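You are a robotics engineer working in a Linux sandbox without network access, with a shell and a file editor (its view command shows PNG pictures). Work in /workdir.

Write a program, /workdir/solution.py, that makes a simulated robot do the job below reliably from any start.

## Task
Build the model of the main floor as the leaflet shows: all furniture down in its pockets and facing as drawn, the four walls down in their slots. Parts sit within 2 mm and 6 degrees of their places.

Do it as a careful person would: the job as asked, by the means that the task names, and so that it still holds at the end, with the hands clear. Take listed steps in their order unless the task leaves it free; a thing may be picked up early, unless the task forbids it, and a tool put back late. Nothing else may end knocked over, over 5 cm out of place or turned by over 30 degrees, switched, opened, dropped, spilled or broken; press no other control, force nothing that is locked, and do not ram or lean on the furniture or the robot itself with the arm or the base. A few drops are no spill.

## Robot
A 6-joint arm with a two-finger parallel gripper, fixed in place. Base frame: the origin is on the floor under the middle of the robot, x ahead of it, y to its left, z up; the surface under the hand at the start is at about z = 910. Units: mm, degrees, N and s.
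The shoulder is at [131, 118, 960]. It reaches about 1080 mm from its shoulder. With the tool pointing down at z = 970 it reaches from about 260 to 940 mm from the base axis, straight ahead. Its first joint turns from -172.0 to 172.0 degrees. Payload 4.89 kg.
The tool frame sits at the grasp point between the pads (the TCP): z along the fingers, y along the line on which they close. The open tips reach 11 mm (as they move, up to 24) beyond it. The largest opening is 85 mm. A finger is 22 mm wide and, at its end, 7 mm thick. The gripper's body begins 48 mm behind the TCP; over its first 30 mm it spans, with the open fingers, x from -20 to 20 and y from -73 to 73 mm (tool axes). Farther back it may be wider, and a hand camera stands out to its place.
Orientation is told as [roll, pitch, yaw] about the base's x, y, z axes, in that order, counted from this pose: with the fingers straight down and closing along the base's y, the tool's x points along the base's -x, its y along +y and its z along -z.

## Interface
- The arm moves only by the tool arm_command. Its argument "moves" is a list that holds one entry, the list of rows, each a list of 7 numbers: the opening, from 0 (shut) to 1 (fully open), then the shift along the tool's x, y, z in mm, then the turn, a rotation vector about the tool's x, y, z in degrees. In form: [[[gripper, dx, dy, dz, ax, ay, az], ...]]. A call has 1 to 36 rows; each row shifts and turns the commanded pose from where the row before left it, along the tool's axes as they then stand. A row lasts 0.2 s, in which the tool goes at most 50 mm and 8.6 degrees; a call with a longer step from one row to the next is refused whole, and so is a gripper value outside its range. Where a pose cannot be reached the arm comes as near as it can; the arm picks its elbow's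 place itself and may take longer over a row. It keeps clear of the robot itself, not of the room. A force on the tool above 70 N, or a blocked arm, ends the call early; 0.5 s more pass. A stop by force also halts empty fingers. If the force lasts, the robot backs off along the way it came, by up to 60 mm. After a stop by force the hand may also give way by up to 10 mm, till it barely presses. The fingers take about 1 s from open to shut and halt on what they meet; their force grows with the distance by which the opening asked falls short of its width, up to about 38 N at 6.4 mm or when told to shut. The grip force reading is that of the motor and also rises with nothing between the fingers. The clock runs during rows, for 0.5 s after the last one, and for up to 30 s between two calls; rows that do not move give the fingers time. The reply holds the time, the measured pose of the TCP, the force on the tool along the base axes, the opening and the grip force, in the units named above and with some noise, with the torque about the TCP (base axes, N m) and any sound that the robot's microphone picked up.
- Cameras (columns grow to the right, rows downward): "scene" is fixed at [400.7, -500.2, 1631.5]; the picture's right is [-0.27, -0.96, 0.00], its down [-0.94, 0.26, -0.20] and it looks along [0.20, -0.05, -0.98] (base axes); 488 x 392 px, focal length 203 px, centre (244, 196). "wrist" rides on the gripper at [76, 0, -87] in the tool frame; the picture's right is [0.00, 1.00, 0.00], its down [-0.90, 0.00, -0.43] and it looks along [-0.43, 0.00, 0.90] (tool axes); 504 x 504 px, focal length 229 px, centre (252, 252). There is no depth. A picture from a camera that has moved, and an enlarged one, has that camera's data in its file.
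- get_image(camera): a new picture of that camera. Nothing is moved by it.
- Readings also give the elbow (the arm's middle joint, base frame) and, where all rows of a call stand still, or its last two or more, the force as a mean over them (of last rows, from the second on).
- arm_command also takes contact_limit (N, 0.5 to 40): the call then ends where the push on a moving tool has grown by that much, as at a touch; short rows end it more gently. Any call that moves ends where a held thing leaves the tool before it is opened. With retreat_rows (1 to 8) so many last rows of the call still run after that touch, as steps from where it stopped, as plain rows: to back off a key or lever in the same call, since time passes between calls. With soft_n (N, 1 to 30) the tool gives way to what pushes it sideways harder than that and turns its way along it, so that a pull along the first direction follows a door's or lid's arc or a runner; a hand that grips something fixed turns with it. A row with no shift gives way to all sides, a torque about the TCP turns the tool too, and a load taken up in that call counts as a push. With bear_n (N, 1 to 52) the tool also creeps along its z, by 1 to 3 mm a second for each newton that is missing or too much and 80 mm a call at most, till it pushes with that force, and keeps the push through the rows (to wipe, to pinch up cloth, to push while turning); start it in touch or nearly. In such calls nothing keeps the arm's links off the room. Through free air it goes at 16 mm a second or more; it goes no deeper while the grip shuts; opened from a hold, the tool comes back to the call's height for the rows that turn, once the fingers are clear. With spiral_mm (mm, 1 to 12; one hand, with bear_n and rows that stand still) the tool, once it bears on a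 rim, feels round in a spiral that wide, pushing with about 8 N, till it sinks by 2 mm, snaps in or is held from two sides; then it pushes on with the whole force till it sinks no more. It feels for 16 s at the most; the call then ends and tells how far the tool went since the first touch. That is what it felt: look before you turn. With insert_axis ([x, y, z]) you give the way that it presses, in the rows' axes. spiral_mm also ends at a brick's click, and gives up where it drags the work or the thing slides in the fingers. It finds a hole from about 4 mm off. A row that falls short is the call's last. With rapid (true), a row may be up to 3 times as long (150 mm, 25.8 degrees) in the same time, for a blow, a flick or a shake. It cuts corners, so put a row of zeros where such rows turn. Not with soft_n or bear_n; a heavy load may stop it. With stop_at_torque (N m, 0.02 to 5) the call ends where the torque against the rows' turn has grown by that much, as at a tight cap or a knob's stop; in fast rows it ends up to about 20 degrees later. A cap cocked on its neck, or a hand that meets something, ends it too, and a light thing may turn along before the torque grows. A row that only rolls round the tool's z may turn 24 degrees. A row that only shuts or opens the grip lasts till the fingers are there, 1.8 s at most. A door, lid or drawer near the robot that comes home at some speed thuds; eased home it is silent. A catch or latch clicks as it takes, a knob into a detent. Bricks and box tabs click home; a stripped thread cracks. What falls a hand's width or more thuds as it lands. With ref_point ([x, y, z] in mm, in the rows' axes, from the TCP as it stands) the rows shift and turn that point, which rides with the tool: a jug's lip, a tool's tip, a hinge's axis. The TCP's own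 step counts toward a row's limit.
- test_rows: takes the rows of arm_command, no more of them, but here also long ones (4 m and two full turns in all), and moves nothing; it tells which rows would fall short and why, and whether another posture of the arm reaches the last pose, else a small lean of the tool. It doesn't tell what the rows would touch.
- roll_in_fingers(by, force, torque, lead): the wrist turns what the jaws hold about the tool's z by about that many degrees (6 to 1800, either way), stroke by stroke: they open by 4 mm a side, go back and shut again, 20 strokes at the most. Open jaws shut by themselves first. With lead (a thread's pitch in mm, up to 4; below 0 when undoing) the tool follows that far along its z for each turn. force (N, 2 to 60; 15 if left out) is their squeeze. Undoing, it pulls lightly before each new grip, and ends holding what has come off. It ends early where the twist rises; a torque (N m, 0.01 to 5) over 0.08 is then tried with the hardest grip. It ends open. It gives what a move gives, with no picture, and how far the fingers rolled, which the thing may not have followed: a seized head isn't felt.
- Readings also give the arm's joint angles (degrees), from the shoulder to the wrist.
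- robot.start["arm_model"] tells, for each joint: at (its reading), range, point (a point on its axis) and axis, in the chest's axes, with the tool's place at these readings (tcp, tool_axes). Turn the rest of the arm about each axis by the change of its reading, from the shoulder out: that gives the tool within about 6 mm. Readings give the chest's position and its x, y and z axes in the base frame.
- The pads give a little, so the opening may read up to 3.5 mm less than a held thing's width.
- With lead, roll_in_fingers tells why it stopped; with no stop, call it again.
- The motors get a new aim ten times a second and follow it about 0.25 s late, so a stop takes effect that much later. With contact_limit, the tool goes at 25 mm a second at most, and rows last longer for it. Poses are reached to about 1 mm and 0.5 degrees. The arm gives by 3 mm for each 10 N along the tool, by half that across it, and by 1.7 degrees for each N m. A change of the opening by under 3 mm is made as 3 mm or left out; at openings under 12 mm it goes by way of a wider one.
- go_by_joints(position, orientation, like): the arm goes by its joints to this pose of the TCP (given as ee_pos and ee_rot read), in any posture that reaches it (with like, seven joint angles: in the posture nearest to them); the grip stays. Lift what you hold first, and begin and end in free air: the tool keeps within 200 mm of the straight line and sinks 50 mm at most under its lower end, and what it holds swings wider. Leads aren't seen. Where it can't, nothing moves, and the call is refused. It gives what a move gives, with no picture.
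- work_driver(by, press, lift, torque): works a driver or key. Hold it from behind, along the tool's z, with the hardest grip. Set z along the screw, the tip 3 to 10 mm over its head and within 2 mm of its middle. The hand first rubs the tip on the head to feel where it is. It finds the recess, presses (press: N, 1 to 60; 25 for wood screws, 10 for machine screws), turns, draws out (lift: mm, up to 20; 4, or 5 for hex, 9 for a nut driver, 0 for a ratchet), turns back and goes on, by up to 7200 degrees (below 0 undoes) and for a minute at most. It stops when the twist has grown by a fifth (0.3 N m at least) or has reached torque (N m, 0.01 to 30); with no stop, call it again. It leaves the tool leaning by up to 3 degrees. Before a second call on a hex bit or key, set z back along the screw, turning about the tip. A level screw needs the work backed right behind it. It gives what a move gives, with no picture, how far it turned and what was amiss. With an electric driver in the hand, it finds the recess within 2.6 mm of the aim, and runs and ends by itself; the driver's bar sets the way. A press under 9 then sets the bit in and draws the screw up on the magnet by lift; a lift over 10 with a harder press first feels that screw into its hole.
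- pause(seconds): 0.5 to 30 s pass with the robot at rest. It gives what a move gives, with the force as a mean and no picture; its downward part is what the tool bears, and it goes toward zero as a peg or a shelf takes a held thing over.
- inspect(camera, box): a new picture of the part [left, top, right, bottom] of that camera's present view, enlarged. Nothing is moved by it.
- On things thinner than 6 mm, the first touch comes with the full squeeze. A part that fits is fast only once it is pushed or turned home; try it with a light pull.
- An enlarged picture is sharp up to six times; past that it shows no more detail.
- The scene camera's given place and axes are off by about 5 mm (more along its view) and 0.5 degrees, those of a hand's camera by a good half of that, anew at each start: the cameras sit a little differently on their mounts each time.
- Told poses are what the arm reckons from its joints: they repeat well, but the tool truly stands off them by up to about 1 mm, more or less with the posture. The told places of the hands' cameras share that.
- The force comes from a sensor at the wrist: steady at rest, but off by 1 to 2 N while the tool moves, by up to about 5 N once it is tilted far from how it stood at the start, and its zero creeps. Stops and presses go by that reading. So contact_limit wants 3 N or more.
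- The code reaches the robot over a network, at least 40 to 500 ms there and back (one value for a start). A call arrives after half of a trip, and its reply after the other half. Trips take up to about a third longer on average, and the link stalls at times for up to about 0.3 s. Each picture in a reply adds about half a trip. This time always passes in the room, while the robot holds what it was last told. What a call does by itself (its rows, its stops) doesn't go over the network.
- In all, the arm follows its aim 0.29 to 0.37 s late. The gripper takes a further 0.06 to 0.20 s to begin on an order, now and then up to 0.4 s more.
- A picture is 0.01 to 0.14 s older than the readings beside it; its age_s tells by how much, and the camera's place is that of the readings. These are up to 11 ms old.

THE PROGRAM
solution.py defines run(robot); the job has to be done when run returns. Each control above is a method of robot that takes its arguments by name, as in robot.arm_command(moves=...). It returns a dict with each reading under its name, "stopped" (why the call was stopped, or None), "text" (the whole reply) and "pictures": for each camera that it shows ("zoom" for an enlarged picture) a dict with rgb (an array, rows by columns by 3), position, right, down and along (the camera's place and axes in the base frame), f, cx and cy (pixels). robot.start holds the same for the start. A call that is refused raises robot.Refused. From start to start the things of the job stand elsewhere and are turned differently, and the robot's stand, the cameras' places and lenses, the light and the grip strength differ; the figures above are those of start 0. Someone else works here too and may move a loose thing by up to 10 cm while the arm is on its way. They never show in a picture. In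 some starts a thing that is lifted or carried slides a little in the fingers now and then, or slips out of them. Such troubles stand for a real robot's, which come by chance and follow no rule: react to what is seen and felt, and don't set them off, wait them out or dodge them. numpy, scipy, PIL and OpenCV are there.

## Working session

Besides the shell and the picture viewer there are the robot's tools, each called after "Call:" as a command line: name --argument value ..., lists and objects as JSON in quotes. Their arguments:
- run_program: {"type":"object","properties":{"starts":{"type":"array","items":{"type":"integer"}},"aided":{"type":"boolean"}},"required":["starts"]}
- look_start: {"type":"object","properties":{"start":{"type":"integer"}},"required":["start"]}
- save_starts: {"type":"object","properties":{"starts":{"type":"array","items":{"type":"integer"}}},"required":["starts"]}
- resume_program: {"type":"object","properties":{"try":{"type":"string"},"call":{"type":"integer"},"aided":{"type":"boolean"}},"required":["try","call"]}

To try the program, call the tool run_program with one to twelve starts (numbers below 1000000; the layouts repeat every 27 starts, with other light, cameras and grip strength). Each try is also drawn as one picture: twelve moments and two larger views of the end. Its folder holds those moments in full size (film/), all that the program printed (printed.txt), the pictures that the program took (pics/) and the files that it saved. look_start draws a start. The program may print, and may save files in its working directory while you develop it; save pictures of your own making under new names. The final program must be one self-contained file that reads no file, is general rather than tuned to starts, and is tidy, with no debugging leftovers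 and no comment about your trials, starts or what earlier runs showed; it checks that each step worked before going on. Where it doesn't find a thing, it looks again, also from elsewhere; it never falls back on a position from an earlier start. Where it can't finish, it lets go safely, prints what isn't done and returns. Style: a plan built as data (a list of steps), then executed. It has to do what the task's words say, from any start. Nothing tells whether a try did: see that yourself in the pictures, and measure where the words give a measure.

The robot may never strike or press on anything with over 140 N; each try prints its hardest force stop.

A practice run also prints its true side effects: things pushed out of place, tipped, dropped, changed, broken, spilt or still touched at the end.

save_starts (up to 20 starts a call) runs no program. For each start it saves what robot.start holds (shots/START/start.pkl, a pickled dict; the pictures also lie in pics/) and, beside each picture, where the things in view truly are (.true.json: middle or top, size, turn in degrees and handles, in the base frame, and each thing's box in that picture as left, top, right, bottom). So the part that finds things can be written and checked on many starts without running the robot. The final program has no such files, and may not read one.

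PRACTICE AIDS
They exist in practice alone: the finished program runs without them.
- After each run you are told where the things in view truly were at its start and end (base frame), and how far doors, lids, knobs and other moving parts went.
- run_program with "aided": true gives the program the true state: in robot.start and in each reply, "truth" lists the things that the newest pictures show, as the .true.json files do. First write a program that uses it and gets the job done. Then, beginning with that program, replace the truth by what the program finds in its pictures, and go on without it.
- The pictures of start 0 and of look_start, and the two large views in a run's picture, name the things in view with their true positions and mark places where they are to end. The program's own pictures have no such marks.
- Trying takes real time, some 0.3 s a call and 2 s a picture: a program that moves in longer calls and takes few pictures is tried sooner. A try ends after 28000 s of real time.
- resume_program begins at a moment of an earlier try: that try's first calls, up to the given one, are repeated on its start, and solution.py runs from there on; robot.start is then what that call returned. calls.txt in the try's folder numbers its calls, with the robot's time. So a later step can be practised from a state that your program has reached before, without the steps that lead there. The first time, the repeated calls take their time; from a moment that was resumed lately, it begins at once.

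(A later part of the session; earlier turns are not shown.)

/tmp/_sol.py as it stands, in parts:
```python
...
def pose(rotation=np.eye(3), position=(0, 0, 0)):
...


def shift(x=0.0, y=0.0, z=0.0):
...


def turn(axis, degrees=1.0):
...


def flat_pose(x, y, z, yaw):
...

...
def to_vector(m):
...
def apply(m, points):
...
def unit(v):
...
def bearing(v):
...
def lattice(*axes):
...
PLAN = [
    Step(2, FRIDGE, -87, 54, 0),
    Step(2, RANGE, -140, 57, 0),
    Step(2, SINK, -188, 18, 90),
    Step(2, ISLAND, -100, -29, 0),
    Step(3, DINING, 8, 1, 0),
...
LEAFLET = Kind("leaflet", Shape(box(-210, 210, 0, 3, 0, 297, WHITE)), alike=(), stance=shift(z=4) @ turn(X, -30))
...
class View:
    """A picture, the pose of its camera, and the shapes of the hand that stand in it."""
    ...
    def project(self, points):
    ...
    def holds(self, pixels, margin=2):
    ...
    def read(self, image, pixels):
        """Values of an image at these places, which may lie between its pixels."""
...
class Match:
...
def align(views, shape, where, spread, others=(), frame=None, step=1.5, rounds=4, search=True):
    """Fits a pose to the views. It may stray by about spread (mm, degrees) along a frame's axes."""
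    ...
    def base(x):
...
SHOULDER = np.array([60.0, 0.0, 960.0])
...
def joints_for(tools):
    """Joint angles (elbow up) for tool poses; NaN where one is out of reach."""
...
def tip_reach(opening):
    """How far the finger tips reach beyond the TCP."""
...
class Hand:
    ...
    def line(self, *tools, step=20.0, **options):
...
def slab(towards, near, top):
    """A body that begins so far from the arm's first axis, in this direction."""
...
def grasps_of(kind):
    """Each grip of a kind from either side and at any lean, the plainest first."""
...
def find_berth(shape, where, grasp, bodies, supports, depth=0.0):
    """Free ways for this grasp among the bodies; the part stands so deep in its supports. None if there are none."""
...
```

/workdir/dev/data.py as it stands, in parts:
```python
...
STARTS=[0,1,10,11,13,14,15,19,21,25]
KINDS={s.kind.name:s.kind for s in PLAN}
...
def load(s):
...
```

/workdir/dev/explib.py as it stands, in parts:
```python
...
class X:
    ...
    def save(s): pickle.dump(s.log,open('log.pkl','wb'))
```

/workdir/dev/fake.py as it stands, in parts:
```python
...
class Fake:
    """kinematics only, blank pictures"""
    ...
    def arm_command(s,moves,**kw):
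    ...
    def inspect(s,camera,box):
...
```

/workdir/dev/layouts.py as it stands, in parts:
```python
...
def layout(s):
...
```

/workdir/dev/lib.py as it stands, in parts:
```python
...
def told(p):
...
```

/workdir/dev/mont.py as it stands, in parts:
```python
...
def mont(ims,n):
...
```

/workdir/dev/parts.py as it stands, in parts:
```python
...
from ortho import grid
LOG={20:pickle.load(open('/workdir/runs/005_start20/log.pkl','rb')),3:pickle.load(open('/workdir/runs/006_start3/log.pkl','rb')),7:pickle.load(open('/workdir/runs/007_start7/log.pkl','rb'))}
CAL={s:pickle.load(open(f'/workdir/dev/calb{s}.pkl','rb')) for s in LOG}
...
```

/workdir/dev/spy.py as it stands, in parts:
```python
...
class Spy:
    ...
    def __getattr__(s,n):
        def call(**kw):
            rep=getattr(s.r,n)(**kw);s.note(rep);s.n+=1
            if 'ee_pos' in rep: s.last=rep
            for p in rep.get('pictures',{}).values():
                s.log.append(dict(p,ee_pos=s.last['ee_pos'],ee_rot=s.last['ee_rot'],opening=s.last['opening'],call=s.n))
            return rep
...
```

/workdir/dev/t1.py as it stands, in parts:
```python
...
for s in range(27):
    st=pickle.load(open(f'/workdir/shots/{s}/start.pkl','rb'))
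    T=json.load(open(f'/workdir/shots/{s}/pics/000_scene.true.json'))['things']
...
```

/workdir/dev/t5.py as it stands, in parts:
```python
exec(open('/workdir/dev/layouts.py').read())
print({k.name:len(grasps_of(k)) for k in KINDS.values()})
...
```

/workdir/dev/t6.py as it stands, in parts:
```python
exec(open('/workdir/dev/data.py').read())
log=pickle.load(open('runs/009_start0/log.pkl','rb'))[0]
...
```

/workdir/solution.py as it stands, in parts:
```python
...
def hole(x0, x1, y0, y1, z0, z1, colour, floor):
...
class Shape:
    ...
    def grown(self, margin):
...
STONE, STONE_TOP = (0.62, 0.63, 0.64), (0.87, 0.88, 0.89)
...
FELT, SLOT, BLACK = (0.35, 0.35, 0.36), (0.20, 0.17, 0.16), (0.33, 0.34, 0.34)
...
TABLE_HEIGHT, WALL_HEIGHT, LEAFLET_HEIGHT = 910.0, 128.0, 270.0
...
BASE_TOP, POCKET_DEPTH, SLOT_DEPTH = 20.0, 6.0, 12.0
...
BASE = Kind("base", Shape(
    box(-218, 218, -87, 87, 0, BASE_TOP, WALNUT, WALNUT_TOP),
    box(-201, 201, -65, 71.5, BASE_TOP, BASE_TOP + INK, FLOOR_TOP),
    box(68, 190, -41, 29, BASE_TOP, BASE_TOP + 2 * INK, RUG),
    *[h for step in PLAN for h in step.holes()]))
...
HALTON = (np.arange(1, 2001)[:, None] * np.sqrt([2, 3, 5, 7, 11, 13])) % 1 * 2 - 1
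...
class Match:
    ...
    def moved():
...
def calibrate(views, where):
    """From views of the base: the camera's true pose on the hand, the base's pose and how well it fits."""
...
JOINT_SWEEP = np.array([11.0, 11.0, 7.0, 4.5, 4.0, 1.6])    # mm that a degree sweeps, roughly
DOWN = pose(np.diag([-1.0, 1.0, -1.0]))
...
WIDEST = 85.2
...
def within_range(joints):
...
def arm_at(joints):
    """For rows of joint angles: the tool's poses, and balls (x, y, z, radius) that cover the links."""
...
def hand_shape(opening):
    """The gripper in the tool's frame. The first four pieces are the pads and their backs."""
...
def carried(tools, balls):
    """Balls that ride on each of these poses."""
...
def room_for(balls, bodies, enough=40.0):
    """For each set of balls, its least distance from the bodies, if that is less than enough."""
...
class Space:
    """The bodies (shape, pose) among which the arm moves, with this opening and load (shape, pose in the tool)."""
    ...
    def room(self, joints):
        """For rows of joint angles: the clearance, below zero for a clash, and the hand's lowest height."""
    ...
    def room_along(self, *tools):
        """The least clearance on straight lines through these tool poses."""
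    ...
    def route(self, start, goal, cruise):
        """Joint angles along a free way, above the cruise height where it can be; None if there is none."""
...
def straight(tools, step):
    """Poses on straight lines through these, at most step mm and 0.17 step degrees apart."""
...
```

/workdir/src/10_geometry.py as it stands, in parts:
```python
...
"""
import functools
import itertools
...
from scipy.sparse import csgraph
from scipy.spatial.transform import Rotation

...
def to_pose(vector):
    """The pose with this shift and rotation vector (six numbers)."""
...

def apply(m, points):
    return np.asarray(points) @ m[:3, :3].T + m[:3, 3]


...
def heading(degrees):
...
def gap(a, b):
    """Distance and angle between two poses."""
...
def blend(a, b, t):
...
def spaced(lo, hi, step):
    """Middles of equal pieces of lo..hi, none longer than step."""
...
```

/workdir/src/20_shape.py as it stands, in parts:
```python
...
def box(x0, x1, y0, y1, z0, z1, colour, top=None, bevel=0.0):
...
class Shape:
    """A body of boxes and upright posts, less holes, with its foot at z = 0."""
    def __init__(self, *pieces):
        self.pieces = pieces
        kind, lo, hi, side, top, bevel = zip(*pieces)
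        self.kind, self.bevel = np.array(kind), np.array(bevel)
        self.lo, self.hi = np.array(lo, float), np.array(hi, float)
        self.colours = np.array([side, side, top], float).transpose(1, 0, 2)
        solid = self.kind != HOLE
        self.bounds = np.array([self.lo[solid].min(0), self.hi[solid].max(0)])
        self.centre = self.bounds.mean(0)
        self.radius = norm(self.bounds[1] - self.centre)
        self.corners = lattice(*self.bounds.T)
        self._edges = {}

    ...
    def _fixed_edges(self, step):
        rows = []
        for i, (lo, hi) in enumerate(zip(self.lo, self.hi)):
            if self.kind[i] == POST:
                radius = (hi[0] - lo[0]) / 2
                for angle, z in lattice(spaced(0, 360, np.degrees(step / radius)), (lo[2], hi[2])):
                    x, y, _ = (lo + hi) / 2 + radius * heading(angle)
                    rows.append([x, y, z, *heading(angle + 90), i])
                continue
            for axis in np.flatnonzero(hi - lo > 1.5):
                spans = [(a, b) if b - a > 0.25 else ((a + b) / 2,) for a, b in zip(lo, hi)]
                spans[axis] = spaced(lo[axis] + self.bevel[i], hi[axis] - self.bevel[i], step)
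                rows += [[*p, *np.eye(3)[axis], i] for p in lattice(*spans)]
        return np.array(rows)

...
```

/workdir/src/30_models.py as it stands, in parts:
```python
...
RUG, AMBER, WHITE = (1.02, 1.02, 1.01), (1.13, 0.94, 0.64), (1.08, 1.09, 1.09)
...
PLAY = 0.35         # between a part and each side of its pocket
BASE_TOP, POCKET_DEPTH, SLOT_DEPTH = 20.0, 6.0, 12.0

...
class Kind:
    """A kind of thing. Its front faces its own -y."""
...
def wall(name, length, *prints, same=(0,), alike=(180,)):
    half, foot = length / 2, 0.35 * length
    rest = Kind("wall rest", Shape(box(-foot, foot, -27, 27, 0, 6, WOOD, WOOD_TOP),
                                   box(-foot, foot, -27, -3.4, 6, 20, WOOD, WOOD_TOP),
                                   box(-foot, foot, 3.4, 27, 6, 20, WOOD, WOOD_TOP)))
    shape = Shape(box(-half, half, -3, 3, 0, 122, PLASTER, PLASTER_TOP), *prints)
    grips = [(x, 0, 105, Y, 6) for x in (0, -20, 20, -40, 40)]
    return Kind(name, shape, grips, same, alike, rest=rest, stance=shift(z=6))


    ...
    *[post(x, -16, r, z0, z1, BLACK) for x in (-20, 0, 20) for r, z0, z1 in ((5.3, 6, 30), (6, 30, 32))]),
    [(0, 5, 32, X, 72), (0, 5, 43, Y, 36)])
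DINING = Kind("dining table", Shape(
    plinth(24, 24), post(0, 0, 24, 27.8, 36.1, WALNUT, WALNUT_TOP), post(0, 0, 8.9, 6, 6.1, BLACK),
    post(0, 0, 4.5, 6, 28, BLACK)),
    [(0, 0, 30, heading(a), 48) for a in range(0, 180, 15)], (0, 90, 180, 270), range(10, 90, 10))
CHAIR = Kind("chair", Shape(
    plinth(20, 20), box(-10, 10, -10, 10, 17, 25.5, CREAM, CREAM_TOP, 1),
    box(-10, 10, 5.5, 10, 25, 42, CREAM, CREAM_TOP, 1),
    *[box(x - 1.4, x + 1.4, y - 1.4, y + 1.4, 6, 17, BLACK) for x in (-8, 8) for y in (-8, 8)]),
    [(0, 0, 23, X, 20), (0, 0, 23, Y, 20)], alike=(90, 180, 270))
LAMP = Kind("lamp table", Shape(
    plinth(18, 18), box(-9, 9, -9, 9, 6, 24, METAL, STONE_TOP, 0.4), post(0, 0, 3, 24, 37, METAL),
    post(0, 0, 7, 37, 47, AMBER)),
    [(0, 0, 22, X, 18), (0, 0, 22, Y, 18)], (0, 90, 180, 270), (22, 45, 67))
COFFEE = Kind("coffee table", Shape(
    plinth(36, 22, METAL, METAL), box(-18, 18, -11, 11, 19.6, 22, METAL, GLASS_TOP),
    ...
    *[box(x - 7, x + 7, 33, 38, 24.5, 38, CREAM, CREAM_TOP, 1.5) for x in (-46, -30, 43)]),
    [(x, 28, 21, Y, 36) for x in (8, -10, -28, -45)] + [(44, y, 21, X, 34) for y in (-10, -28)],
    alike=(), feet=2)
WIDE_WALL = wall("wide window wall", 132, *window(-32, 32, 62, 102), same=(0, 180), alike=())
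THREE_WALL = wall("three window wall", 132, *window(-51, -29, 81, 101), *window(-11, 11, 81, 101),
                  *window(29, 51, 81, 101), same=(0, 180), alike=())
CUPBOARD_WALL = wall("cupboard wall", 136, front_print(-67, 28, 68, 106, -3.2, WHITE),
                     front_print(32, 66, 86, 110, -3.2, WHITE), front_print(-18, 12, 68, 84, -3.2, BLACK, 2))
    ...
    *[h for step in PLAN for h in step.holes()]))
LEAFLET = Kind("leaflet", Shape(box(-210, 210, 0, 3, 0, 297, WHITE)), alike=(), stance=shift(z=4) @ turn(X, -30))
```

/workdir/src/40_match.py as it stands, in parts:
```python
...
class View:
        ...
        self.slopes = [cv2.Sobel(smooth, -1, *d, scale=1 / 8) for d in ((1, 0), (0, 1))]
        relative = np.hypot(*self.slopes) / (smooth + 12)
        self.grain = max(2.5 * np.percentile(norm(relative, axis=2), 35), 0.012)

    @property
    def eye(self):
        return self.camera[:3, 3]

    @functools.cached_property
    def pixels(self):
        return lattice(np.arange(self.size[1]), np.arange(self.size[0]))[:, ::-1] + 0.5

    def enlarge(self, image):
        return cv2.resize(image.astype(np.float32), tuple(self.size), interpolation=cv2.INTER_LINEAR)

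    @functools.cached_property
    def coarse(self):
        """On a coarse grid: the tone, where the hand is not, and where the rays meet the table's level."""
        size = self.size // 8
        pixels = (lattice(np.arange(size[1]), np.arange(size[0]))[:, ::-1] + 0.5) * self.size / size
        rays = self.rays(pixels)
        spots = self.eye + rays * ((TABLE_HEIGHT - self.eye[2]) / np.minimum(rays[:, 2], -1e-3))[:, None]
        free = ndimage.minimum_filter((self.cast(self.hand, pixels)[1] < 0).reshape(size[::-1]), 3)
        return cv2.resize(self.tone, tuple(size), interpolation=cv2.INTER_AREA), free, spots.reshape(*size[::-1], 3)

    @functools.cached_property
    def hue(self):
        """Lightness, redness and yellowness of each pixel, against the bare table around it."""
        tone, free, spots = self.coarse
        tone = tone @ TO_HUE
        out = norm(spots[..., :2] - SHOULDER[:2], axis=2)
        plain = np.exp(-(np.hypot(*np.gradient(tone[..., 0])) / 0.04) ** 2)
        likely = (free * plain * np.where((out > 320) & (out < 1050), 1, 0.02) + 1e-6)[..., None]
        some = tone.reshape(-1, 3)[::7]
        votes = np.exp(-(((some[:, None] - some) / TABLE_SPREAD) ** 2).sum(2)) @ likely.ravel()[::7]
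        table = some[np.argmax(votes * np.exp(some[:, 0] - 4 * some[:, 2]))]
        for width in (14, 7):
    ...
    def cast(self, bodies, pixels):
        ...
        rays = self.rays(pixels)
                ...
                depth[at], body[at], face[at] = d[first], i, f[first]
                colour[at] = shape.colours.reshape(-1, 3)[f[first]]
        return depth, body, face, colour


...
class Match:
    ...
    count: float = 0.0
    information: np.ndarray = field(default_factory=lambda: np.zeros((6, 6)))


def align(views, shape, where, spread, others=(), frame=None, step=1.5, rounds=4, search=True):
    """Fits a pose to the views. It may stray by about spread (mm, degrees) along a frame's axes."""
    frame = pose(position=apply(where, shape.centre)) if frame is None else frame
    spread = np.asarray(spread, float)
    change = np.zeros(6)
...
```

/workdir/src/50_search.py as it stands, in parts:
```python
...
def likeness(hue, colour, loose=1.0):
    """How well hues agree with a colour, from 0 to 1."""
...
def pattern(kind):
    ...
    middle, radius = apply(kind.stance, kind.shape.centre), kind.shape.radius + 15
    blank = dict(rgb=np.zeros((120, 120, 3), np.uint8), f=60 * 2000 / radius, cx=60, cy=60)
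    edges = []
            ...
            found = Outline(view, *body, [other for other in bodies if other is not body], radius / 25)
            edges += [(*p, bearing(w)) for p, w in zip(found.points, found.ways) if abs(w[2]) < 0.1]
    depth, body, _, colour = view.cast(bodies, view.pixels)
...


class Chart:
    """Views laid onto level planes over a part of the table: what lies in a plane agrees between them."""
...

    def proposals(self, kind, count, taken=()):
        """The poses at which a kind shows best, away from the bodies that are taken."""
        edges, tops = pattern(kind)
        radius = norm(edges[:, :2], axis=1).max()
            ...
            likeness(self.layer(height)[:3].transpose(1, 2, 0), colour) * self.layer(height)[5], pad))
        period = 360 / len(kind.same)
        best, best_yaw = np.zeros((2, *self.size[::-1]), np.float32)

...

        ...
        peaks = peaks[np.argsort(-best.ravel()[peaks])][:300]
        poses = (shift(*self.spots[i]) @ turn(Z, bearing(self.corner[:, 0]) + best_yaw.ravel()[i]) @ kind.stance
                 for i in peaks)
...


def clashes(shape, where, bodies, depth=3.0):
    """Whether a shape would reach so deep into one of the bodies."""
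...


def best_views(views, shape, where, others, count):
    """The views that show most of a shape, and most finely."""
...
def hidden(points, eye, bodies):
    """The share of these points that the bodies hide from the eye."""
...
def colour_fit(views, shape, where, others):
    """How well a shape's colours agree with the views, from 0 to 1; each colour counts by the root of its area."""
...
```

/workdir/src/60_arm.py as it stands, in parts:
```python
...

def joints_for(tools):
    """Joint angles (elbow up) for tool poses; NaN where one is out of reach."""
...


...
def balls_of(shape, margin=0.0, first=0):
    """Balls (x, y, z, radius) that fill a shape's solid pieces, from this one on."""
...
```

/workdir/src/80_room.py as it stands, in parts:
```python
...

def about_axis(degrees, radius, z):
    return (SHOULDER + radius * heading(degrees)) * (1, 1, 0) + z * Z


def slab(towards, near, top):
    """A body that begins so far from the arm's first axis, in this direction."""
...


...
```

View /workdir/view/m.png

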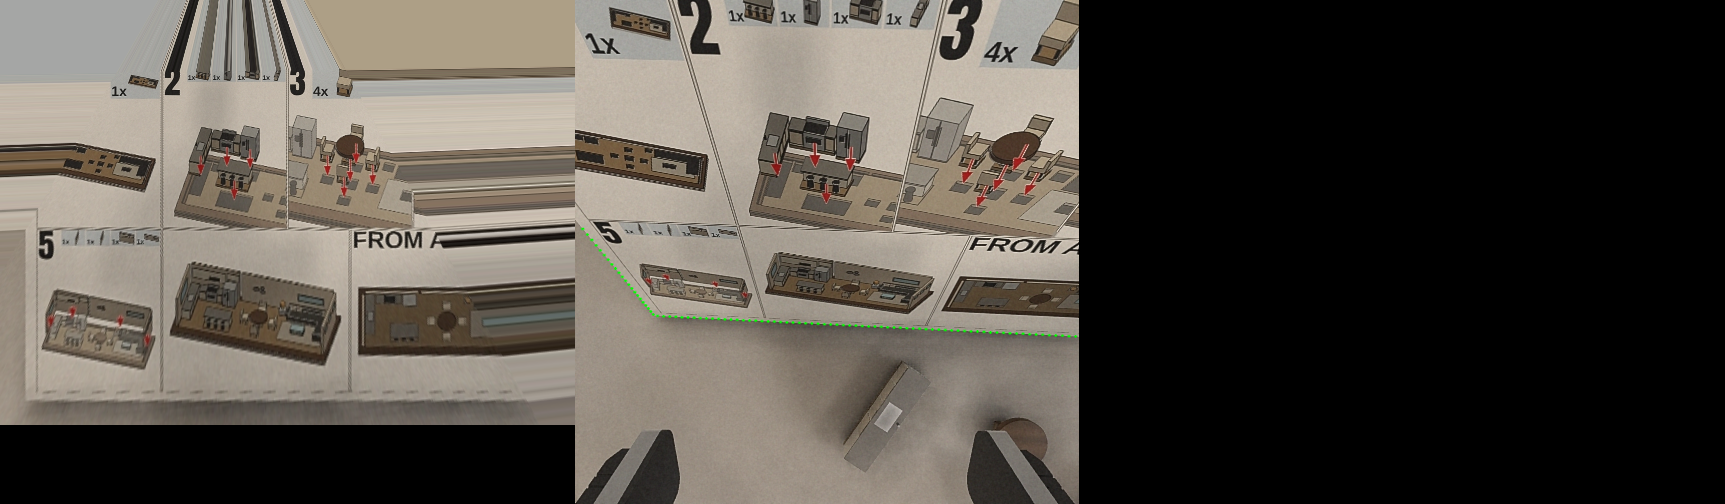

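```bash
cd /workdir; cat > dev/t7.py <<'EOF'
exec(open('/workdir/dev/data.py').read())
L=pickle.load(open('runs/007_start7/log.pkl','rb'));L=L[0] if isinstance(L,tuple) else L
W=flat_pose(1000,290,910,-91)@shift(y=-97)@LEAFLET.stance
vs=[View(p,told(p)) for p in L if 'f' in p]
def sc(v):
    px,d=v.project(apply(W,LEAFLET.shape.corners));return v.holds(px).all()*v.f/d.mean()*abs(unit(v.eye-W[:3,3])@W[:3,1])
v=max(vs,key=sc);m=align([v],LEAFLET.shape,W,(5,5,2,.3,.3,1),step=6);print(to_vector(inv(W)@m.pose),m.support)
g=lattice(np.arange(320,-20,-.5),np.arange(-230,230,.5));P=apply(m.pose,np.c_[g[:,1],0*g[:,0],g[:,0]])
im=v.read(v.rgb,v.project(P)[0].reshape(680,920,2)).copy()
for x in range(-200,201,50): cv2.putText(im,str(x),(2*(x+230)-10,675),0,.4,(0,0,255));cv2.line(im,(2*(x+230),640),(2*(x+230),660),(0,0,255))
for z in range(0,301,50): cv2.putText(im,str(z),(0,2*(320-z)),0,.4,(0,0,255));cv2.line(im,(25,2*(320-z)),(40,2*(320-z)),(0,0,255))
sc=[cv2.resize(pickle.load(open(f'shots/{s}/start.pkl','rb'))['pictures']['scene']['rgb'],(282,226),interpolation=cv2.INTER_AREA) for s in (1,2,4,5,8,11,13,15,22)]
save([im,mont(sc,3)],2)
EOF
python3 dev/t7.py
```

```text
[-5.7   2.4   6.4   0.16  0.01  0.24] 0.9182131036446964
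```

View /workdir/view/m.png

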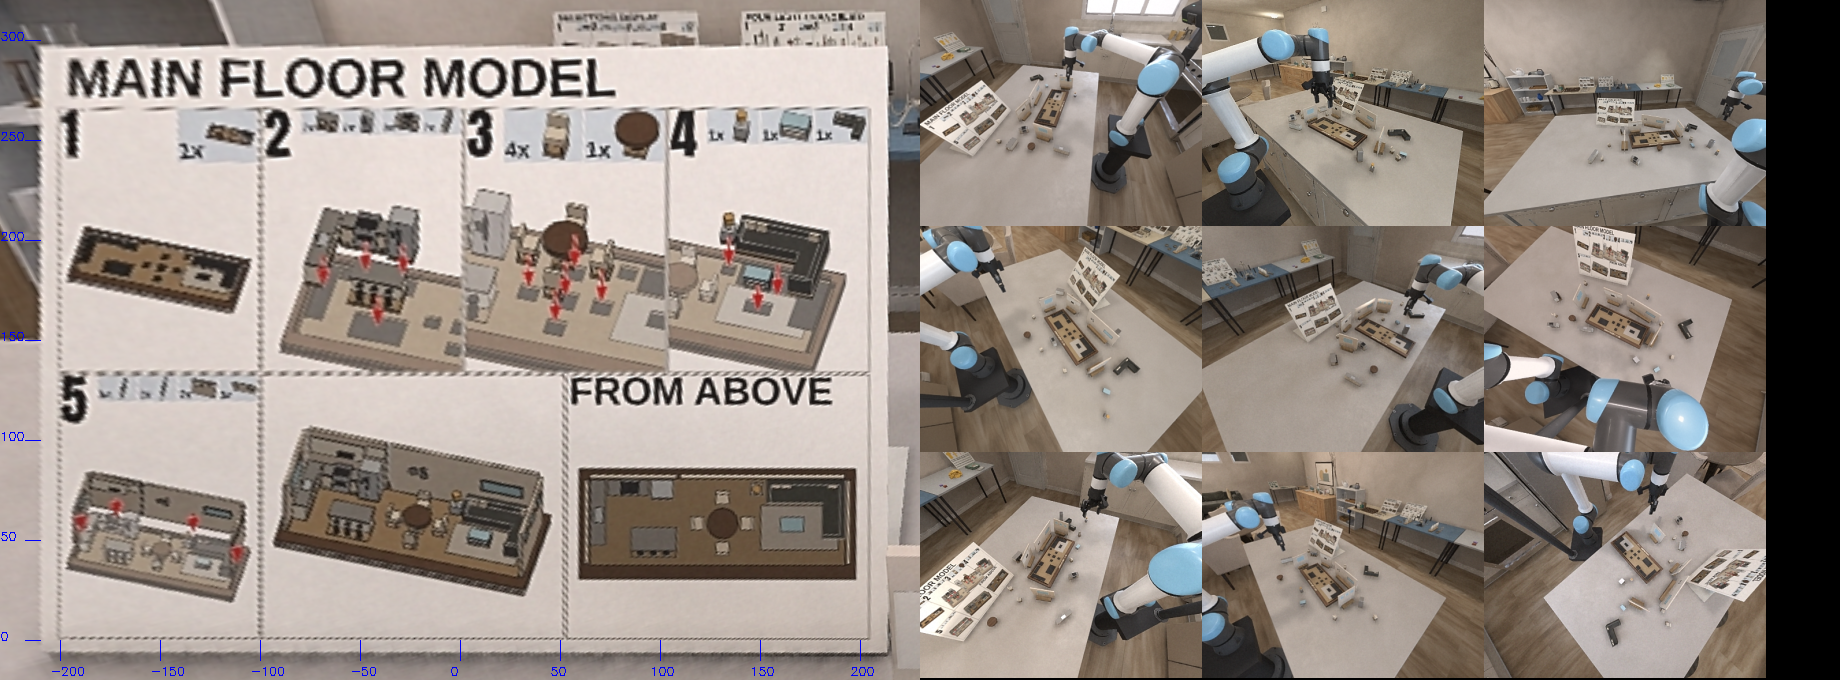

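```bash
cd /workdir; cat > dev/t8.py <<'EOF'
exec(open('/workdir/dev/layouts.py').read())
for s,name,r0 in ((4,'island',903),(8,'chair',915),(15,'sofa',1044),(22,'chair',870),(24,'chair',917),(25,'sofa',1029),(10,'sofa',1018),(21,'sofa',1027),(11,'sofa',1008),(14,'coffee table',1006)):
    T=layout(s);base=T[0];ahead=bearing(base.pose[:3,3]-SHOULDER);table=slab(ahead,260,910)
    th=min((t for t in T if t.kind.name==name),key=lambda t:abs(norm((t.pose[:3,3]-SHOULDER)[:2])-r0))
    k=[st.kind for st in PLAN].index(th.kind);done=[st.kind for st in PLAN[:k]]
    rest=[t for t in T if t is not th and t.kind not in done]
    nb=[(t.kind.name[:8],(turn(Z,-bearing(th.centre-SHOULDER))[:2,:2]@(t.centre-th.centre)[:2]).round()) for t in rest if norm(t.centre-th.centre)<190 and t.kind.name!='wall rest']
    print(s,name,'yaw rel',round(bearing(th.pose[:,0])-bearing(th.centre-SHOULDER))%360,nb)
    for label,bodies in (('alone',[]),('all',[t.body for t in rest])):
        for tw in (0,10,-10,20,-20,30,-30):
            for g in grasps_of(th.kind):
                p=apply(th.pose@g.tool,10*Z);W=shift(*p)@turn(Z,tw)@shift(*-p)@th.pose
                b=find_berth(th.kind.shape,W,g,bodies,[table])
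                if b: print('   ',label,'tw',tw,'cost %.1f %.1f'%(g.cost,b.cost),apply(g.tool,(tip_reach(g.width)-10)*Z).round(),g.width,joints_for(b.tool).round());break
            if b and tw==0: break
EOF
python3 dev/t8.py
```

```text
4 island yaw rel 151 [('cupboard', array([ -67., -103.]))]
    alone tw 0 cost 0.1 1.5 [ 0.  5. 32.] 72 [-23.  64.  22.  88.  80. 107.]
8 chair yaw rel 248 [('chair', array([-82.,  97.])), ('cupboard', array([-71., -26.]))]
    alone tw 0 cost 0.1 0.9 [ 0.  0. 23.] 20 [-3. 61. 28. 99. 92. 14.]
    all tw 20 cost 0.1 2.0 [ 0.  0. 23.] 20 [ -4.  60.  30. 100.  89.  -7.]
    all tw 30 cost 0.1 2.2 [ 0.  0. 23.] 20 [ -4.  61.  29. 100.  87. -17.]
15 sofa yaw rel 140 []
    alone tw 10 cost 2.1 2.5 [-10.  28.  21.] 36 [-17.  76.  13. 127. 106.  20.]
    alone tw 20 cost 2.1 1.5 [-10.  28.  21.] 36 [-18.  71.  24. 134.  99.  10.]
    alone tw -20 cost 3.0 1.5 [ 44. -28.  21.] 34 [-22.  71.  23. 126.  65. 147.]
    alone tw 30 cost 1.0 2.4 [ 8. 28. 21.] 36 [-20.  73.  14. 117.  91.   2.]
    alone tw -30 cost 2.2 2.5 [ 44. -10.  21.] 34 [-21.  73.  13. 113.  76. 155.]
    all tw 30 cost 1.0 2.4 [ 8. 28. 21.] 36 [-20.  73.  14. 117.  91.   2.]
    all tw -30 cost 2.2 2.5 [ 44. -10.  21.] 34 [-21.  73.  13. 113.  76. 155.]
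22 chair yaw rel 111 [('chair', array([ 74., -36.])), ('mirror w', array([-48., 133.])), ('three wi', array([-153.,  -95.]))]
    alone tw 0 cost 0.0 0.9 [ 0.  0. 23.] 20 [-56.  60.  28.  88.  90. 150.]
    all tw -30 cost 2.1 1.7 [ 0.  0. 23.] 20 [-67.  58.  37.  87.  51.  76.]
24 chair yaw rel 73 [('cupboard', array([-45., -91.])), ('wide win', array([-144.,   91.]))]
    alone tw 0 cost 0.1 1.0 [ 0.  0. 23.] 20 [   7.   62.   27.   99.   92. -171.]
    all tw -10 cost 1.0 2.5 [ 0.  0. 23.] 20 [   9.   51.   56.  136.  100. -161.]
    all tw -20 cost 0.4 1.9 [ 0.  0. 23.] 20 [   9.   56.   41.  115.  100. -150.]
    all tw 30 cost 2.1 1.6 [ 0.  0. 23.] 20 [ 17.  68.  22. 100. 129.  75.]
    all tw -30 cost 0.4 1.8 [ 0.  0. 23.] 20 [  10.   58.   37.  110.  103. -140.]
25 sofa yaw rel 78 []
    alone tw -20 cost 3.4 2.8 [-28.  28.  21.] 36 [-39.  77.  10. 101.  41. 108.]
    alone tw -30 cost 1.8 2.2 [ 8. 28. 21.] 36 [-35.  73.  17. 110.  55. 123.]
    all tw -20 cost 3.4 2.8 [-28.  28.  21.] 36 [-39.  77.  10. 101.  41. 108.]
    all tw -30 cost 1.8 2.2 [ 8. 28. 21.] 36 [-35.  73.  17. 110.  55. 123.]
10 sofa yaw rel 326 []
    alone tw 0 cost 1.9 2.5 [-45.  28.  21.] 36 [ -23.   73.   13.  112.  106. -151.]
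    all tw 0 cost 1.9 2.5 [-45.  28.  21.] 36 [ -23.   73.   13.  112.  106. -151.]
21 sofa yaw rel 177 []
    alone tw 0 cost 1.0 1.9 [ 8. 28. 21.] 36 [-46.  71.  18. 119.  86.  -6.]
    all tw 0 cost 1.0 1.9 [ 8. 28. 21.] 36 [-46.  71.  18. 119.  86.  -6.]
11 sofa yaw rel 90 []
    alone tw 0 cost 2.2 2.1 [ 44. -10.  21.] 34 [-90.  72.  17. 119.  87.  -5.]
    all tw 0 cost 2.2 2.1 [ 44. -10.  21.] 34 [-90.  72.  17. 119.  87.  -5.]
14 coffee table yaw rel 120 []
    alone tw 0 cost 1.3 2.3 [ 0.  0. 20.] 36 [-89.  72.  15. 110.  70. 142.]
    all tw 0 cost 1.3 2.3 [ 0.  0. 20.] 36 [-89.  72.  15. 110.  70. 142.]
```

```bash
cd /workdir; python3 - <<'EOF'
import re
def sub(f,a,b,n=1):
    s=open(f).read();assert s.count(a)>=1,(f,a);open(f,'w').write(s.replace(a,b) if n==0 else s.replace(a,b,n))
g='src/10_geometry.py'
sub(g,"from scipy.spatial.transform import Rotation","from scipy.spatial import ConvexHull\nfrom scipy.spatial.transform import Rotation")
sub(g,"def apply(m, points):",'''def turn_about(point, axis, degrees):
    return shift(*point) @ turn(axis, degrees) @ shift(*-point)


def apply(m, points):''')
f='src/20_shape.py'
sub(f,"self.colours = np.array([side, side, top], float).transpose(1, 0, 2)","self.colours = np.array([side, top], float)")
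sub(f,"spans[axis] = spaced(lo[axis] + self.bevel[i], hi[axis] - self.bevel[i], step)",
      "finer = min(step, max((hi - lo)[axis] / 6, 1.0))\n                spans[axis] = spaced(lo[axis] + self.bevel[i], hi[axis] - self.bevel[i], finer)")
f='src/40_match.py'
sub(f,"colour[at] = shape.colours.reshape(-1, 3)[f[first]]","colour[at] = shape.colours[(abs(rotation[2, f[first] % 3]) > 0.7).astype(int), f[first] // 3]")
sub(f,"np.zeros((6, 6)))\n","np.zeros((6, 6)))\n\n    @property\n    def evidence(self):\n        \"\"\"Edges that show count for the pose, and edges that should show but do not count against it.\"\"\"\n        return self.count * (self.support - 0.35)\n")
f='src/30_models.py'
s=open(f).read()
s=s[:s.index('LEAFLET = Kind')]+'''LEAFLET = Kind("leaflet", Shape(box(-210, 210, 0, 3, 0, 297, WHITE)), alike=(), stance=shift(z=7) @ turn(X, -30))
LEAFLET_DRAWINGS = (    # left, right, bottom, top and darkness
    (-195, 78, 275, 295, 0.4), (-85, 185, 142, 185, 0.3), (-190, -107, 175, 205, 0.7), (-72, -18, 170, 218, 0.6),
    (135, 185, 185, 213, 0.7), (58, 187, 121, 136, 0.4), (-192, -105, 35, 82, 0.45), (-85, 42, 42, 100, 0.65),
    (62, 200, 35, 91, 0.7))


def family(kind):
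    """The kinds that can be told from this one only by their prints."""
    short_walls = (WIDE_WALL, THREE_WALL, CUPBOARD_WALL)
    return short_walls if kind in short_walls else (kind,)
'''
s=s.replace("BASE_TOP, POCKET_DEPTH, SLOT_DEPTH = 20.0, 6.0, 12.0","BASE_TOP, POCKET_DEPTH, SLOT_DEPTH, REST_DEPTH = 20.0, 6.0, 12.0, 14.0")
s=s.replace("[(0, 5, 32, X, 72), (0, 5, 43, Y, 36)])","[(0, 5, 32, X, 72), (0, 5, 43, Y, 36), (-20, 5, 43, Y, 36), (20, 5, 43, Y, 36)])")
s=s.replace("[(x, 28, 21, Y, 36) for x in (8, -10, -28, -45)] + [(44, y, 21, X, 34) for y in (-10, -28)],","[(8, 28, 21, Y, 36), (-8, 28, 21, Y, 36), (44, -8, 21, X, 34), (-24, 28, 21, Y, 36), (44, -24, 21, X, 34)],")
open(f,'w').write(s)
f='src/50_search.py'
s=open(f).read()
a=s.index('@functools.cache\ndef pattern');b=s.index('    blank = dict')
s=s[:a]+'''@functools.cache
def stances(kind):
    """The ways in which a kind can rest on a level top, upright first."""
    if kind.rest:
        return [kind.stance]
    hull, balls = ConvexHull(kind.shape.edges(2.0)[0]), balls_of(kind.shape)
    weight = np.average(balls[:, :3], axis=0, weights=balls[:, 3] ** 3)
    found = [kind.stance]
    for corners, (*normal, offset) in zip(hull.points[hull.simplices], hull.equations):
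        shares = np.linalg.lstsq(np.c_[(corners[1:] - corners[0]).T, normal], weight - corners[0], rcond=None)[0][:2]
        known = max((stance @ turn(Z, angle))[2, :3] @ np.negative(normal) for stance in found for angle in kind.same)
        if shares.min() >= 0 and shares.sum() <= 1 and known < 0.98:
            lying = pose(Rotation.align_vectors([-Z], [normal])[0].as_matrix())
            found.append(shift(*apply(lying, weight) * (-1, -1, 0) - offset * Z) @ lying)
    return found


@functools.cache
def pattern(kind, way_up):
    """What shows of a kind from above: (x, y, z, direction) on its flat edges, and (x, y, z, colour) on its tops."""
    stance = stances(kind)[way_up]
    bodies = [(kind.shape, stance)] + ([(kind.rest.shape, pose())] if kind.rest else [])
    middle, radius = apply(stance, kind.shape.centre), kind.shape.radius + 15
'''+s[b:]
s=s.replace("if abs(w[2]) < 0.1]","if abs(w[2]) < 0.6]")
s=s.replace('''def proposals(self, kind, count, taken=()):
        """The poses at which a kind shows best, away from the bodies that are taken."""
        edges, tops = pattern(kind)''','''def proposals(self, kind, way_up=0):
        """The poses at which a kind shows in one of its stances, the best first."""
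        edges, tops = pattern(kind, way_up)''')
s=s.replace("period = 360 / len(kind.same)","period = 360 if way_up else 360 / len(kind.same)")
a=s.index("        poses = (shift(*self.spots");b=s.index("def clashes")
s=s[:a]+'''        return [shift(*self.spots[i]) @ turn(Z, bearing(self.corner[:, 0]) + best_yaw.ravel()[i])
                @ stances(kind)[way_up] for i in peaks]


'''+s[b:]
s+='''

def spot_leaflet(views, ahead, level):
    """The pose in which the leaflet's drawings agree best with the views, and their correlation there."""
    x, z = lattice(spaced(-210, 210, 5), spaced(0, 297, 5)).T
    dark = np.max([((x0 < x) & (x < x1) & (z0 < z) & (z < z1)) * d for x0, x1, z0, z1, d in LEAFLET_DRAWINGS], axis=0)
    x, z, dark = (a.reshape(21, 4, 15, 4).mean((1, 3)).ravel() for a in (x, z, dark))
    points = apply(LEAFLET.stance, np.c_[x, 0 * x, z])
    darks = [cv2.GaussianBlur(-view.tone.mean(2), (0, 0), view.f / 130) for view in views]

    def agreement(around, out, facing):
        spots = apply(flat_pose(0, 0, level, facing - 90), points)
        spots = spots + (SHOULDER * (1, 1, 0) + np.array([out * heading(angle) for angle in around]))[:, None]
        total = share = 0
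        for view, image in zip(views, darks):
            pixels = view.project(spots)[0]
            shown = view.holds(pixels) + 1e-6
            a, b = (v - np.average(v, 1, shown)[:, None] for v in (view.read(image, pixels), dark + 0 * shown))
            total += (shown * a * b).sum(1) / np.sqrt((shown * (a * a + 0.01)).sum(1) * (shown * b * b).sum(1) + 1)\\
                * shown.mean(1)
            share += shown.mean(1)
        return max(zip(total / (share + 0.5), around, itertools.repeat(out), itertools.repeat(facing)))

    best = max(agreement(ahead + np.arange(-60, 60, 1.2), out, ahead + facing)
               for out in range(550, 1300, 22) for facing in range(-45, 46, 15))
    for zoom in (1, 0.4):
        _, around, out, facing = best
        best = max(agreement(around + zoom * np.linspace(-2, 2, 9), out + zoom * more, facing + zoom * turned)
                   for more in range(-24, 25, 8) for turned in range(-12, 13, 3))
    score, around, out, facing = best
    return flat_pose(*about_axis(around, out, level), facing - 90) @ LEAFLET.stance, score


def spot_edge(view, ahead):
    """Direction and distance of the table's near edge, seen from the arm's first axis, and how clear it is."""
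    _, free, spots = view.coarse
    table = cv2.resize(likeness(view.hue, (1, 1, 1)), free.shape[::-1], interpolation=cv2.INTER_AREA)
    near = free & (norm(spots[..., :2] - view.eye[:2], axis=2) < 450)
    table, spots, best = table[near], spots[near] - SHOULDER, []
    distances = np.arange(150, 420, 3)
    for towards in ahead + np.arange(-35, 36):
        beyond = spots @ heading(towards) - distances[:, None]
        inside, outside = (((side * beyond > 0) & (side * beyond < 40)) for side in (1, -1))
        step = inside @ table / (inside.sum(1) + 10) - (outside @ table + 10) / (outside.sum(1) + 10)
        best.append((step.max(), towards, distances[step.argmax()]))
    clear, towards, distance = max(best)
    return towards, distance, clear
'''
open(f,'w').write(s)
f='src/80_room.py'
s=open(f).read()
a=s.index('def about_axis');b=s.index('def slab')
ax=s[a:b];open(f,'w').write(s[:a]+s[b:])
sub('src/60_arm.py','def joints_for(tools)',ax+'def joints_for(tools)')
EOF
cat > dev/t9.py <<'EOF'
exec(open('/workdir/dev/data.py').read())
print({k.name:[tuple((s[2,:3]).round(1)) for s in stances(k)[1:]] for k in (CHAIR,DINING,LAMP)},{k.name:len(stances(k)) for k in KINDS.values()})
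for s in STARTS:
    vs,T,start=load(s);base=T[0];ahead=bearing(base.pose[:3,3]-SHOULDER);lv=base.pose[2,3]
    t=time.time();e=spot_edge(vs[0],ahead)
    W,sc=spot_leaflet([View(start['scene'],told(start['scene']))],ahead,lv)
    L=[x for x in T if x.kind is LEAFLET]
    print(s,'edge',np.array(e),'leaf',round(sc,2),to_vector(W@inv(LEAFLET.stance))[[0,1,5]],to_vector(inv(L[0].pose)@W) if L else '',round(time.time()-t,1))
EOF
python3 dev/t9.py 2>&1 | sed 's/np.float64//g'
```

```text
{'chair': [((0.0), (0.7), (-0.7)), ((0.0), (1.0), (0.0)), ((0.0), (-1.0), (0.0)), ((1.0), (0.0), (0.0)), ((-1.0), (0.0), (0.0))], 'dining table': [((0.7), (0.7), (0.2)), ((-0.5), (0.8), (0.3)), ((0.0), (0.9), (0.4)), ((-0.9), (-0.4), (-0.0)), ((0.1), (1.0), (-0.0)), ((-0.9), (0.3), (0.0)), ((0.6), (0.8), (0.0)), ((-1.0), (-0.2), (-0.0)), ((-0.8), (-0.6), (0.0)), ((-0.0), (0.0), (-1.0))], 'lamp table': [((1.0), (0.0), (0.0)), ((-0.0), (0.0), (-1.0))]} {'fridge': 6, 'range': 6, 'sink counter': 6, 'island': 7, 'dining table': 11, 'chair': 6, 'lamp table': 3, 'sofa': 6, 'coffee table': 4, 'mirror wall': 1, 'cupboard wall': 1, 'wide window wall': 1, 'three window wall': 1}
0 edge [-45.21 258.     0.81] leaf 0.53 [ 958.32 -381.56 -134.41]  0.8
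1 edge [  0.12 240.     0.81] leaf 0.53 [986.24 264.25 -91.88] [ -4.33 -13.98  -8.07   0.    -0.56   0.97] 0.8
10 edge [ -0.16 291.     0.79] leaf 0.54 [950.13 310.7  -89.36]  0.9
11 edge [-45.49 210.     0.74] leaf 0.54 [ 765.65 -525.79 -124.49]  0.9
13 edge [ 44.27 210.     0.77] leaf 0.53 [354.5  825.86 -46.73]  0.9
14 edge [-44.98 210.     0.78] leaf 0.54 [ 842.74 -484.97 -131.98]  0.9
15 edge [  0.14 243.     0.8 ] leaf 0.51 [911.16 379.68 -85.06]  0.9
19 edge [ -0.36 192.     0.77] leaf 0.54 [825.79 343.25 -93.36] [ -8.46 -13.05  -7.54   0.    -0.32   0.56] 0.8
21 edge [ -0.28 291.     0.79] leaf 0.48 [985.7  187.01 -91.28]  0.8
25 edge [  0.28 291.     0.73] leaf 0.49 [966.15 365.81 -92.92]  0.9
```

```bash
cd /workdir; sed -i 's/and known < 0.98:/and known < 0.93:/' src/50_search.py
cat > src/70_hand.py <<'EOF'


# ------------------------------------------------------ driving the robot

class Trouble(Exception):
    """Something did not go as it should."""


def camera_of(picture):
    u, _, v = np.linalg.svd(np.c_[picture["right"], picture["down"], picture["along"]])
    return pose(u @ v, picture["position"])


class Hand:
    """The robot, moved by poses in the base frame."""

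    def __init__(self, robot):
        self.robot, self.reply = robot, robot.start
        self.aim, self.asked = self.tool, WIDEST    # the commanded pose, as well as it is known, and opening
        self.lens = inv(self.tool) @ camera_of(robot.start["pictures"]["wrist"])
        self.focal = robot.start["pictures"]["wrist"]["f"]
        self.mount = np.eye(4)      # the camera's true pose, seen from its told pose

    @property
    def tool(self):
        rotation = Rotation.from_euler("xyz", self.reply["ee_rot"], degrees=True).as_matrix()
        return pose(rotation, self.reply["ee_pos"]) @ DOWN

    @property
    def joints(self):
        return joints_for(self.tool)

    @property
    def opening(self):
        return float(np.clip(self.reply["opening"], 0, WIDEST))

    def send(self, rows, **options):
        grip = float(np.clip(self.asked / WIDEST, 0, 1))
        try:
            self.reply = self.robot.arm_command(moves=[[[grip, *map(float, row)] for row in rows]], **options)
        except self.robot.Refused as refusal:
            raise Trouble(f"a move was refused: {refusal}") from None
        return self.reply["stopped"]

    def follow(self, tools, **options):
        """Goes through these poses, a row for each, and comes to rest. Returns why it stopped, if it did."""
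        aims = [self.aim, *tools, tools[-1], tools[-1]]
        rows = [to_vector(inv(a) @ b) for a, b in zip(aims, aims[1:])]
        for first in range(0, len(rows), 36):
            stopped = self.send(rows[first:first + 36], **options)
            if stopped or gap(self.tool, aims[min(first + 36, len(rows))])[0] > 15:
                self.aim = self.tool
                return stopped or "the arm fell short"
        self.aim = blend(tools[-1], self.tool, min(0.5 + gap(aims[0], tools[-1])[0] / 200, 1))
        return None

    def line(self, *tools, step=12.0, **options):
        return self.follow(straight([self.aim, *tools], step)[1:], **options)

    def travel(self, joints, space):
        """Follows a route, the more slowly the less room it has."""
        tools, pace = arm_at(joints)[0], np.clip(1.2 * space.room(joints)[0], 14, 46)
        rows = [self.aim]
        for tool, following, step in zip(tools, tools[1:], ndimage.minimum_filter1d(pace, 7)):
            distance, angle = gap(rows[-1], following)
            if max(distance, angle / 0.17) > step:
                rows.append(tool)
        return self.follow(straight([*rows, tools[-1]], 47)[1:])

    def feel_in(self):
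        """Feels round in a spiral, pushing lightly downward, till the load sinks into its hole."""
        self.send([np.zeros(6)] * 3, bear_n=9, spiral_mm=3, insert_axis=(-self.tool[2, :3]).tolist())
        self.aim = self.tool

    def grip(self, opening):
        self.asked = opening
        self.send([np.zeros(6)])
        return self.opening

    def picture(self, target, radius):
        """A view from the hand's camera, enlarged to so many mm around the target."""
        x, y, depth = apply(inv(self.tool @ self.lens @ self.mount), target)
        half = float(np.clip(self.focal * radius * norm((x, y, depth)) / depth ** 2, 42, 251))
        u, v = np.clip(252 + self.focal * np.array([x, y]) / depth, half, 504 - half).tolist()
        picture = self.robot.inspect(camera="wrist", box=[u - half, v - half, u + half, v + half])["pictures"]["zoom"]
        fingers = Shape(*hand_shape(round(self.opening)).grown(1.2)[:14])
        return View(picture, camera_of(picture) @ self.mount, [(fingers, self.tool)])
EOF
cat > src/80_room.py <<'EOF'


# ------------------------------------------------ what stands on the table

@dataclass(eq=False)
class Thing:
    kind: Kind
    pose: np.ndarray
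    step: Step = None       # the step by which it is built in
    rest: "Thing" = None    # the rest in which it was found
    view: View = None       # a close view from above, if there is one

    @property
    def body(self):
        return self.kind.shape, self.pose

    @property
    def centre(self):
        return apply(self.pose, self.kind.shape.centre)


def slab(towards, near, top):
    """A body that begins so far from the arm's first axis, in this direction."""
    return Shape(box(near, 1600, -1500, 1500, 600, top, STONE)), flat_pose(*SHOULDER[:2], 0, towards)


class Workplace:
    """The hand, what is known of the things around it, and the ways to look at them."""

    def __init__(self, robot):
        self.hand, self.things, self.level = Hand(robot), [], TABLE_HEIGHT
        self.edge = 0.0, 400.0      # direction and distance of the table's near edge
        self.unseen = []            # space that may hold things not yet found
        eye = robot.start["pictures"]["scene"]["position"]
        self.scene_camera = Shape(box(-40, 40, -40, 40, -30, 60, BLACK)), shift(*eye)

    @property
    def table(self):
        return slab(*self.edge, self.level)

    def bodies(self, *but):
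        return [thing.body for thing in self.things if thing not in but]

    def near(self, point, *but):
        """The bodies that may hide or touch something at this point."""
        return [thing.body for thing in self.things
                if thing not in but and norm(thing.centre - point) < thing.kind.shape.radius + 190]

    def space(self, *but, load=None):
        bodies = [self.table, self.scene_camera, *self.unseen, *self.bodies(*but)]
        return Space(bodies, max(self.hand.opening, self.hand.asked), load)

    def route_to(self, tool, space):
        return space.route(self.hand.joints, joints_for(tool), self.level + WALL_HEIGHT + 20)

    def go(self, tool, space):
        joints = self.route_to(tool, space)
        stopped = "there is no free way" if joints is None else self.hand.travel(joints, space)
        if stopped:
            raise Trouble(f"the arm did not get there: {stopped}")

    def viewpoints(self, target, distance, slant, azimuths, roll=180, points=None, blockers=()):
        """Tool poses, best first, from which the camera sees the points at a target about as wished."""
        a, b, c, d, e, f = HALTON.T
        slants, aside = np.clip(slant + 55 * b ** 3, 0, 62), 180 * a ** 3
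        distances = distance * 1.7 ** (0.6 * c ** 3 + 0.4 * c ** 4)
        angles = np.c_[np.resize(azimuths, len(a)) + aside, 180 - slants, roll * d]
        sight = Rotation.from_euler("ZYZ", angles, degrees=True)
        tools = np.tile(np.eye(4), (len(a), 1, 1))
        tools[:, :3, :3] = (sight * Rotation.from_euler("YX", np.c_[8 + 8 * e, 12 * f], degrees=True)).as_matrix()
        eyes = target - distances[:, None] * sight.apply(Z)
        tools[:, :3, 3] = eyes - tools[:, :3, :3] @ self.hand.lens[:3, 3]
        joints = joints_for(tools)
        cost = (((slants - slant) / 12) ** 2 + (np.log(distances / distance) / 0.25) ** 2 + (aside / 25) ** 2
                + norm((joints - self.hand.joints) * JOINT_SWEEP, axis=1) / 400 + 3 * (1 + tools[:, 2, 2]))
        reachable = np.flatnonzero(within_range(joints))
        order, space, chosen = reachable[np.argsort(cost[reachable])], self.space(), []
        for first in range(0, len(order), 40):
            batch = order[first:first + 40]
            for i in batch[space.room(joints[batch])[0] > 15]:
                chosen.append((cost[i] + (0 if points is None else 25 * hidden(points, eyes[i], blockers)), i))
            if chosen and min(chosen)[0] < cost[batch[-1]]:
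                break
        return [tools[i] for _, i in sorted(chosen)]

    def look(self, target, radius, *wishes, **more):
        """Goes where the target can be seen, and takes a picture of so many mm around it."""
        for tool in self.viewpoints(target, *wishes, **more)[:4]:
            space = self.space()
            joints = self.route_to(tool, space)
            if joints is not None and not self.hand.travel(joints, space):
                return self.hand.picture(target, radius)
        raise Trouble("there is no place to look from")

    def looks(self, wishes):
        """The views for as many of these wishes as can be met."""
        views = []
        for wish in wishes:
            with contextlib.suppress(Trouble):
                views.append(self.look(*wish))
        return views
EOF
cat > src/81_survey.py <<'EOF'


ALL_ROUND = tuple(range(0, 360, 30))
BASE_VIEWS = ((0, 8), (90, 8), (-90, 8), (160, 10), (20, 45), (-80, 45))    # azimuth and slant


class Surveyor(Workplace):
    """Finds the table, the base, the leaflet and the parts, and finds again what has moved."""

    def __init__(self, robot):
        super().__init__(robot)
        self.base = None
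        self.mistaken = []      # sightings that a closer look did not bear out

    def survey(self):
        bearings = (-45, 0, 45)
        tall = [slab(b, near, self.level + height) for b in bearings
                for near, height in ((560, LEAFLET_HEIGHT), (330, WALL_HEIGHT))]
        self.unseen = tall
        views = [View(picture, camera_of(picture)) for picture in self.hand.robot.start["pictures"].values()]
        views += self.looks((about_axis(b, 620, self.level), 2000, 540, 33, [b], 10) for b in bearings)
        self.find_base(views)
        ahead = bearing(self.base.centre - SHOULDER)
        self.edge = ahead, 230.0
        towards, distance, clear = spot_edge(self.look(about_axis(ahead, 360, self.level), 2000, 400, 0, [ahead], 10),
                                             ahead)
        self.edge = (towards, distance - 4) if clear > 0.3 else (ahead, 200.0)
        where, agreement = spot_leaflet(views, ahead, self.level)
        if agreement > 0.3:
            where = align(views[2:], LEAFLET.shape, where, (10, 10, 2, 0, 0, 2), step=8, frame=shift(*where[:3, 3])).pose
            self.things.append(Thing(LEAFLET, where))
            tall = []
        self.unseen = [slab(*self.edge, self.level + WALL_HEIGHT), *tall]
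        for attempt in range(3):
            self.sweep(attempt)
            if not self.missing():
                break
        self.unseen = tall

    def find_base(self, views):
        """Finds the base in wide views, then measures it and the camera's mount from close by."""
        proposals = Chart(views, flat_pose(400, 0, self.level, 0), (550, 900), 7).proposals(BASE)[:4]
        matches = [align(views[2:], BASE.shape, where, (10, 10, 3, 0, 0, 3), step=5) for where in proposals]
        for match in sorted(matches, key=lambda match: -match.evidence):
            middle = apply(match.pose, BASE_TOP * Z)
            ahead = bearing(middle - SHOULDER)
            close = self.looks((middle, 190, 370, slant, [ahead + azimuth], 10) for azimuth, slant in BASE_VIEWS)
            if len(close) >= 3:
                where = align(close, BASE.shape, match.pose, (5, 5, 2, 0, 0, 1.5), step=4).pose
                mount, where, support = calibrate(close, where)
                if support > 0.55:
                    self.hand.mount, self.level, self.base = self.hand.mount @ mount, where[2, 3], Thing(BASE, where)
                    self.things.append(self.base)
                    return
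        raise Trouble("the base was not found")

    def track_base(self, views, at, *but):
        """Corrects the base's pose, and that of what is built in, by views of a point of it."""
        others = self.near(at, self.base, *but)
        match = align(views, BASE.shape, self.base.pose, (1.5, 1.5, 1, 0.1, 0.1, 0.4), others, shift(*at), step=2)
        if match.support > 0.45:
            self.move_base(match.pose)
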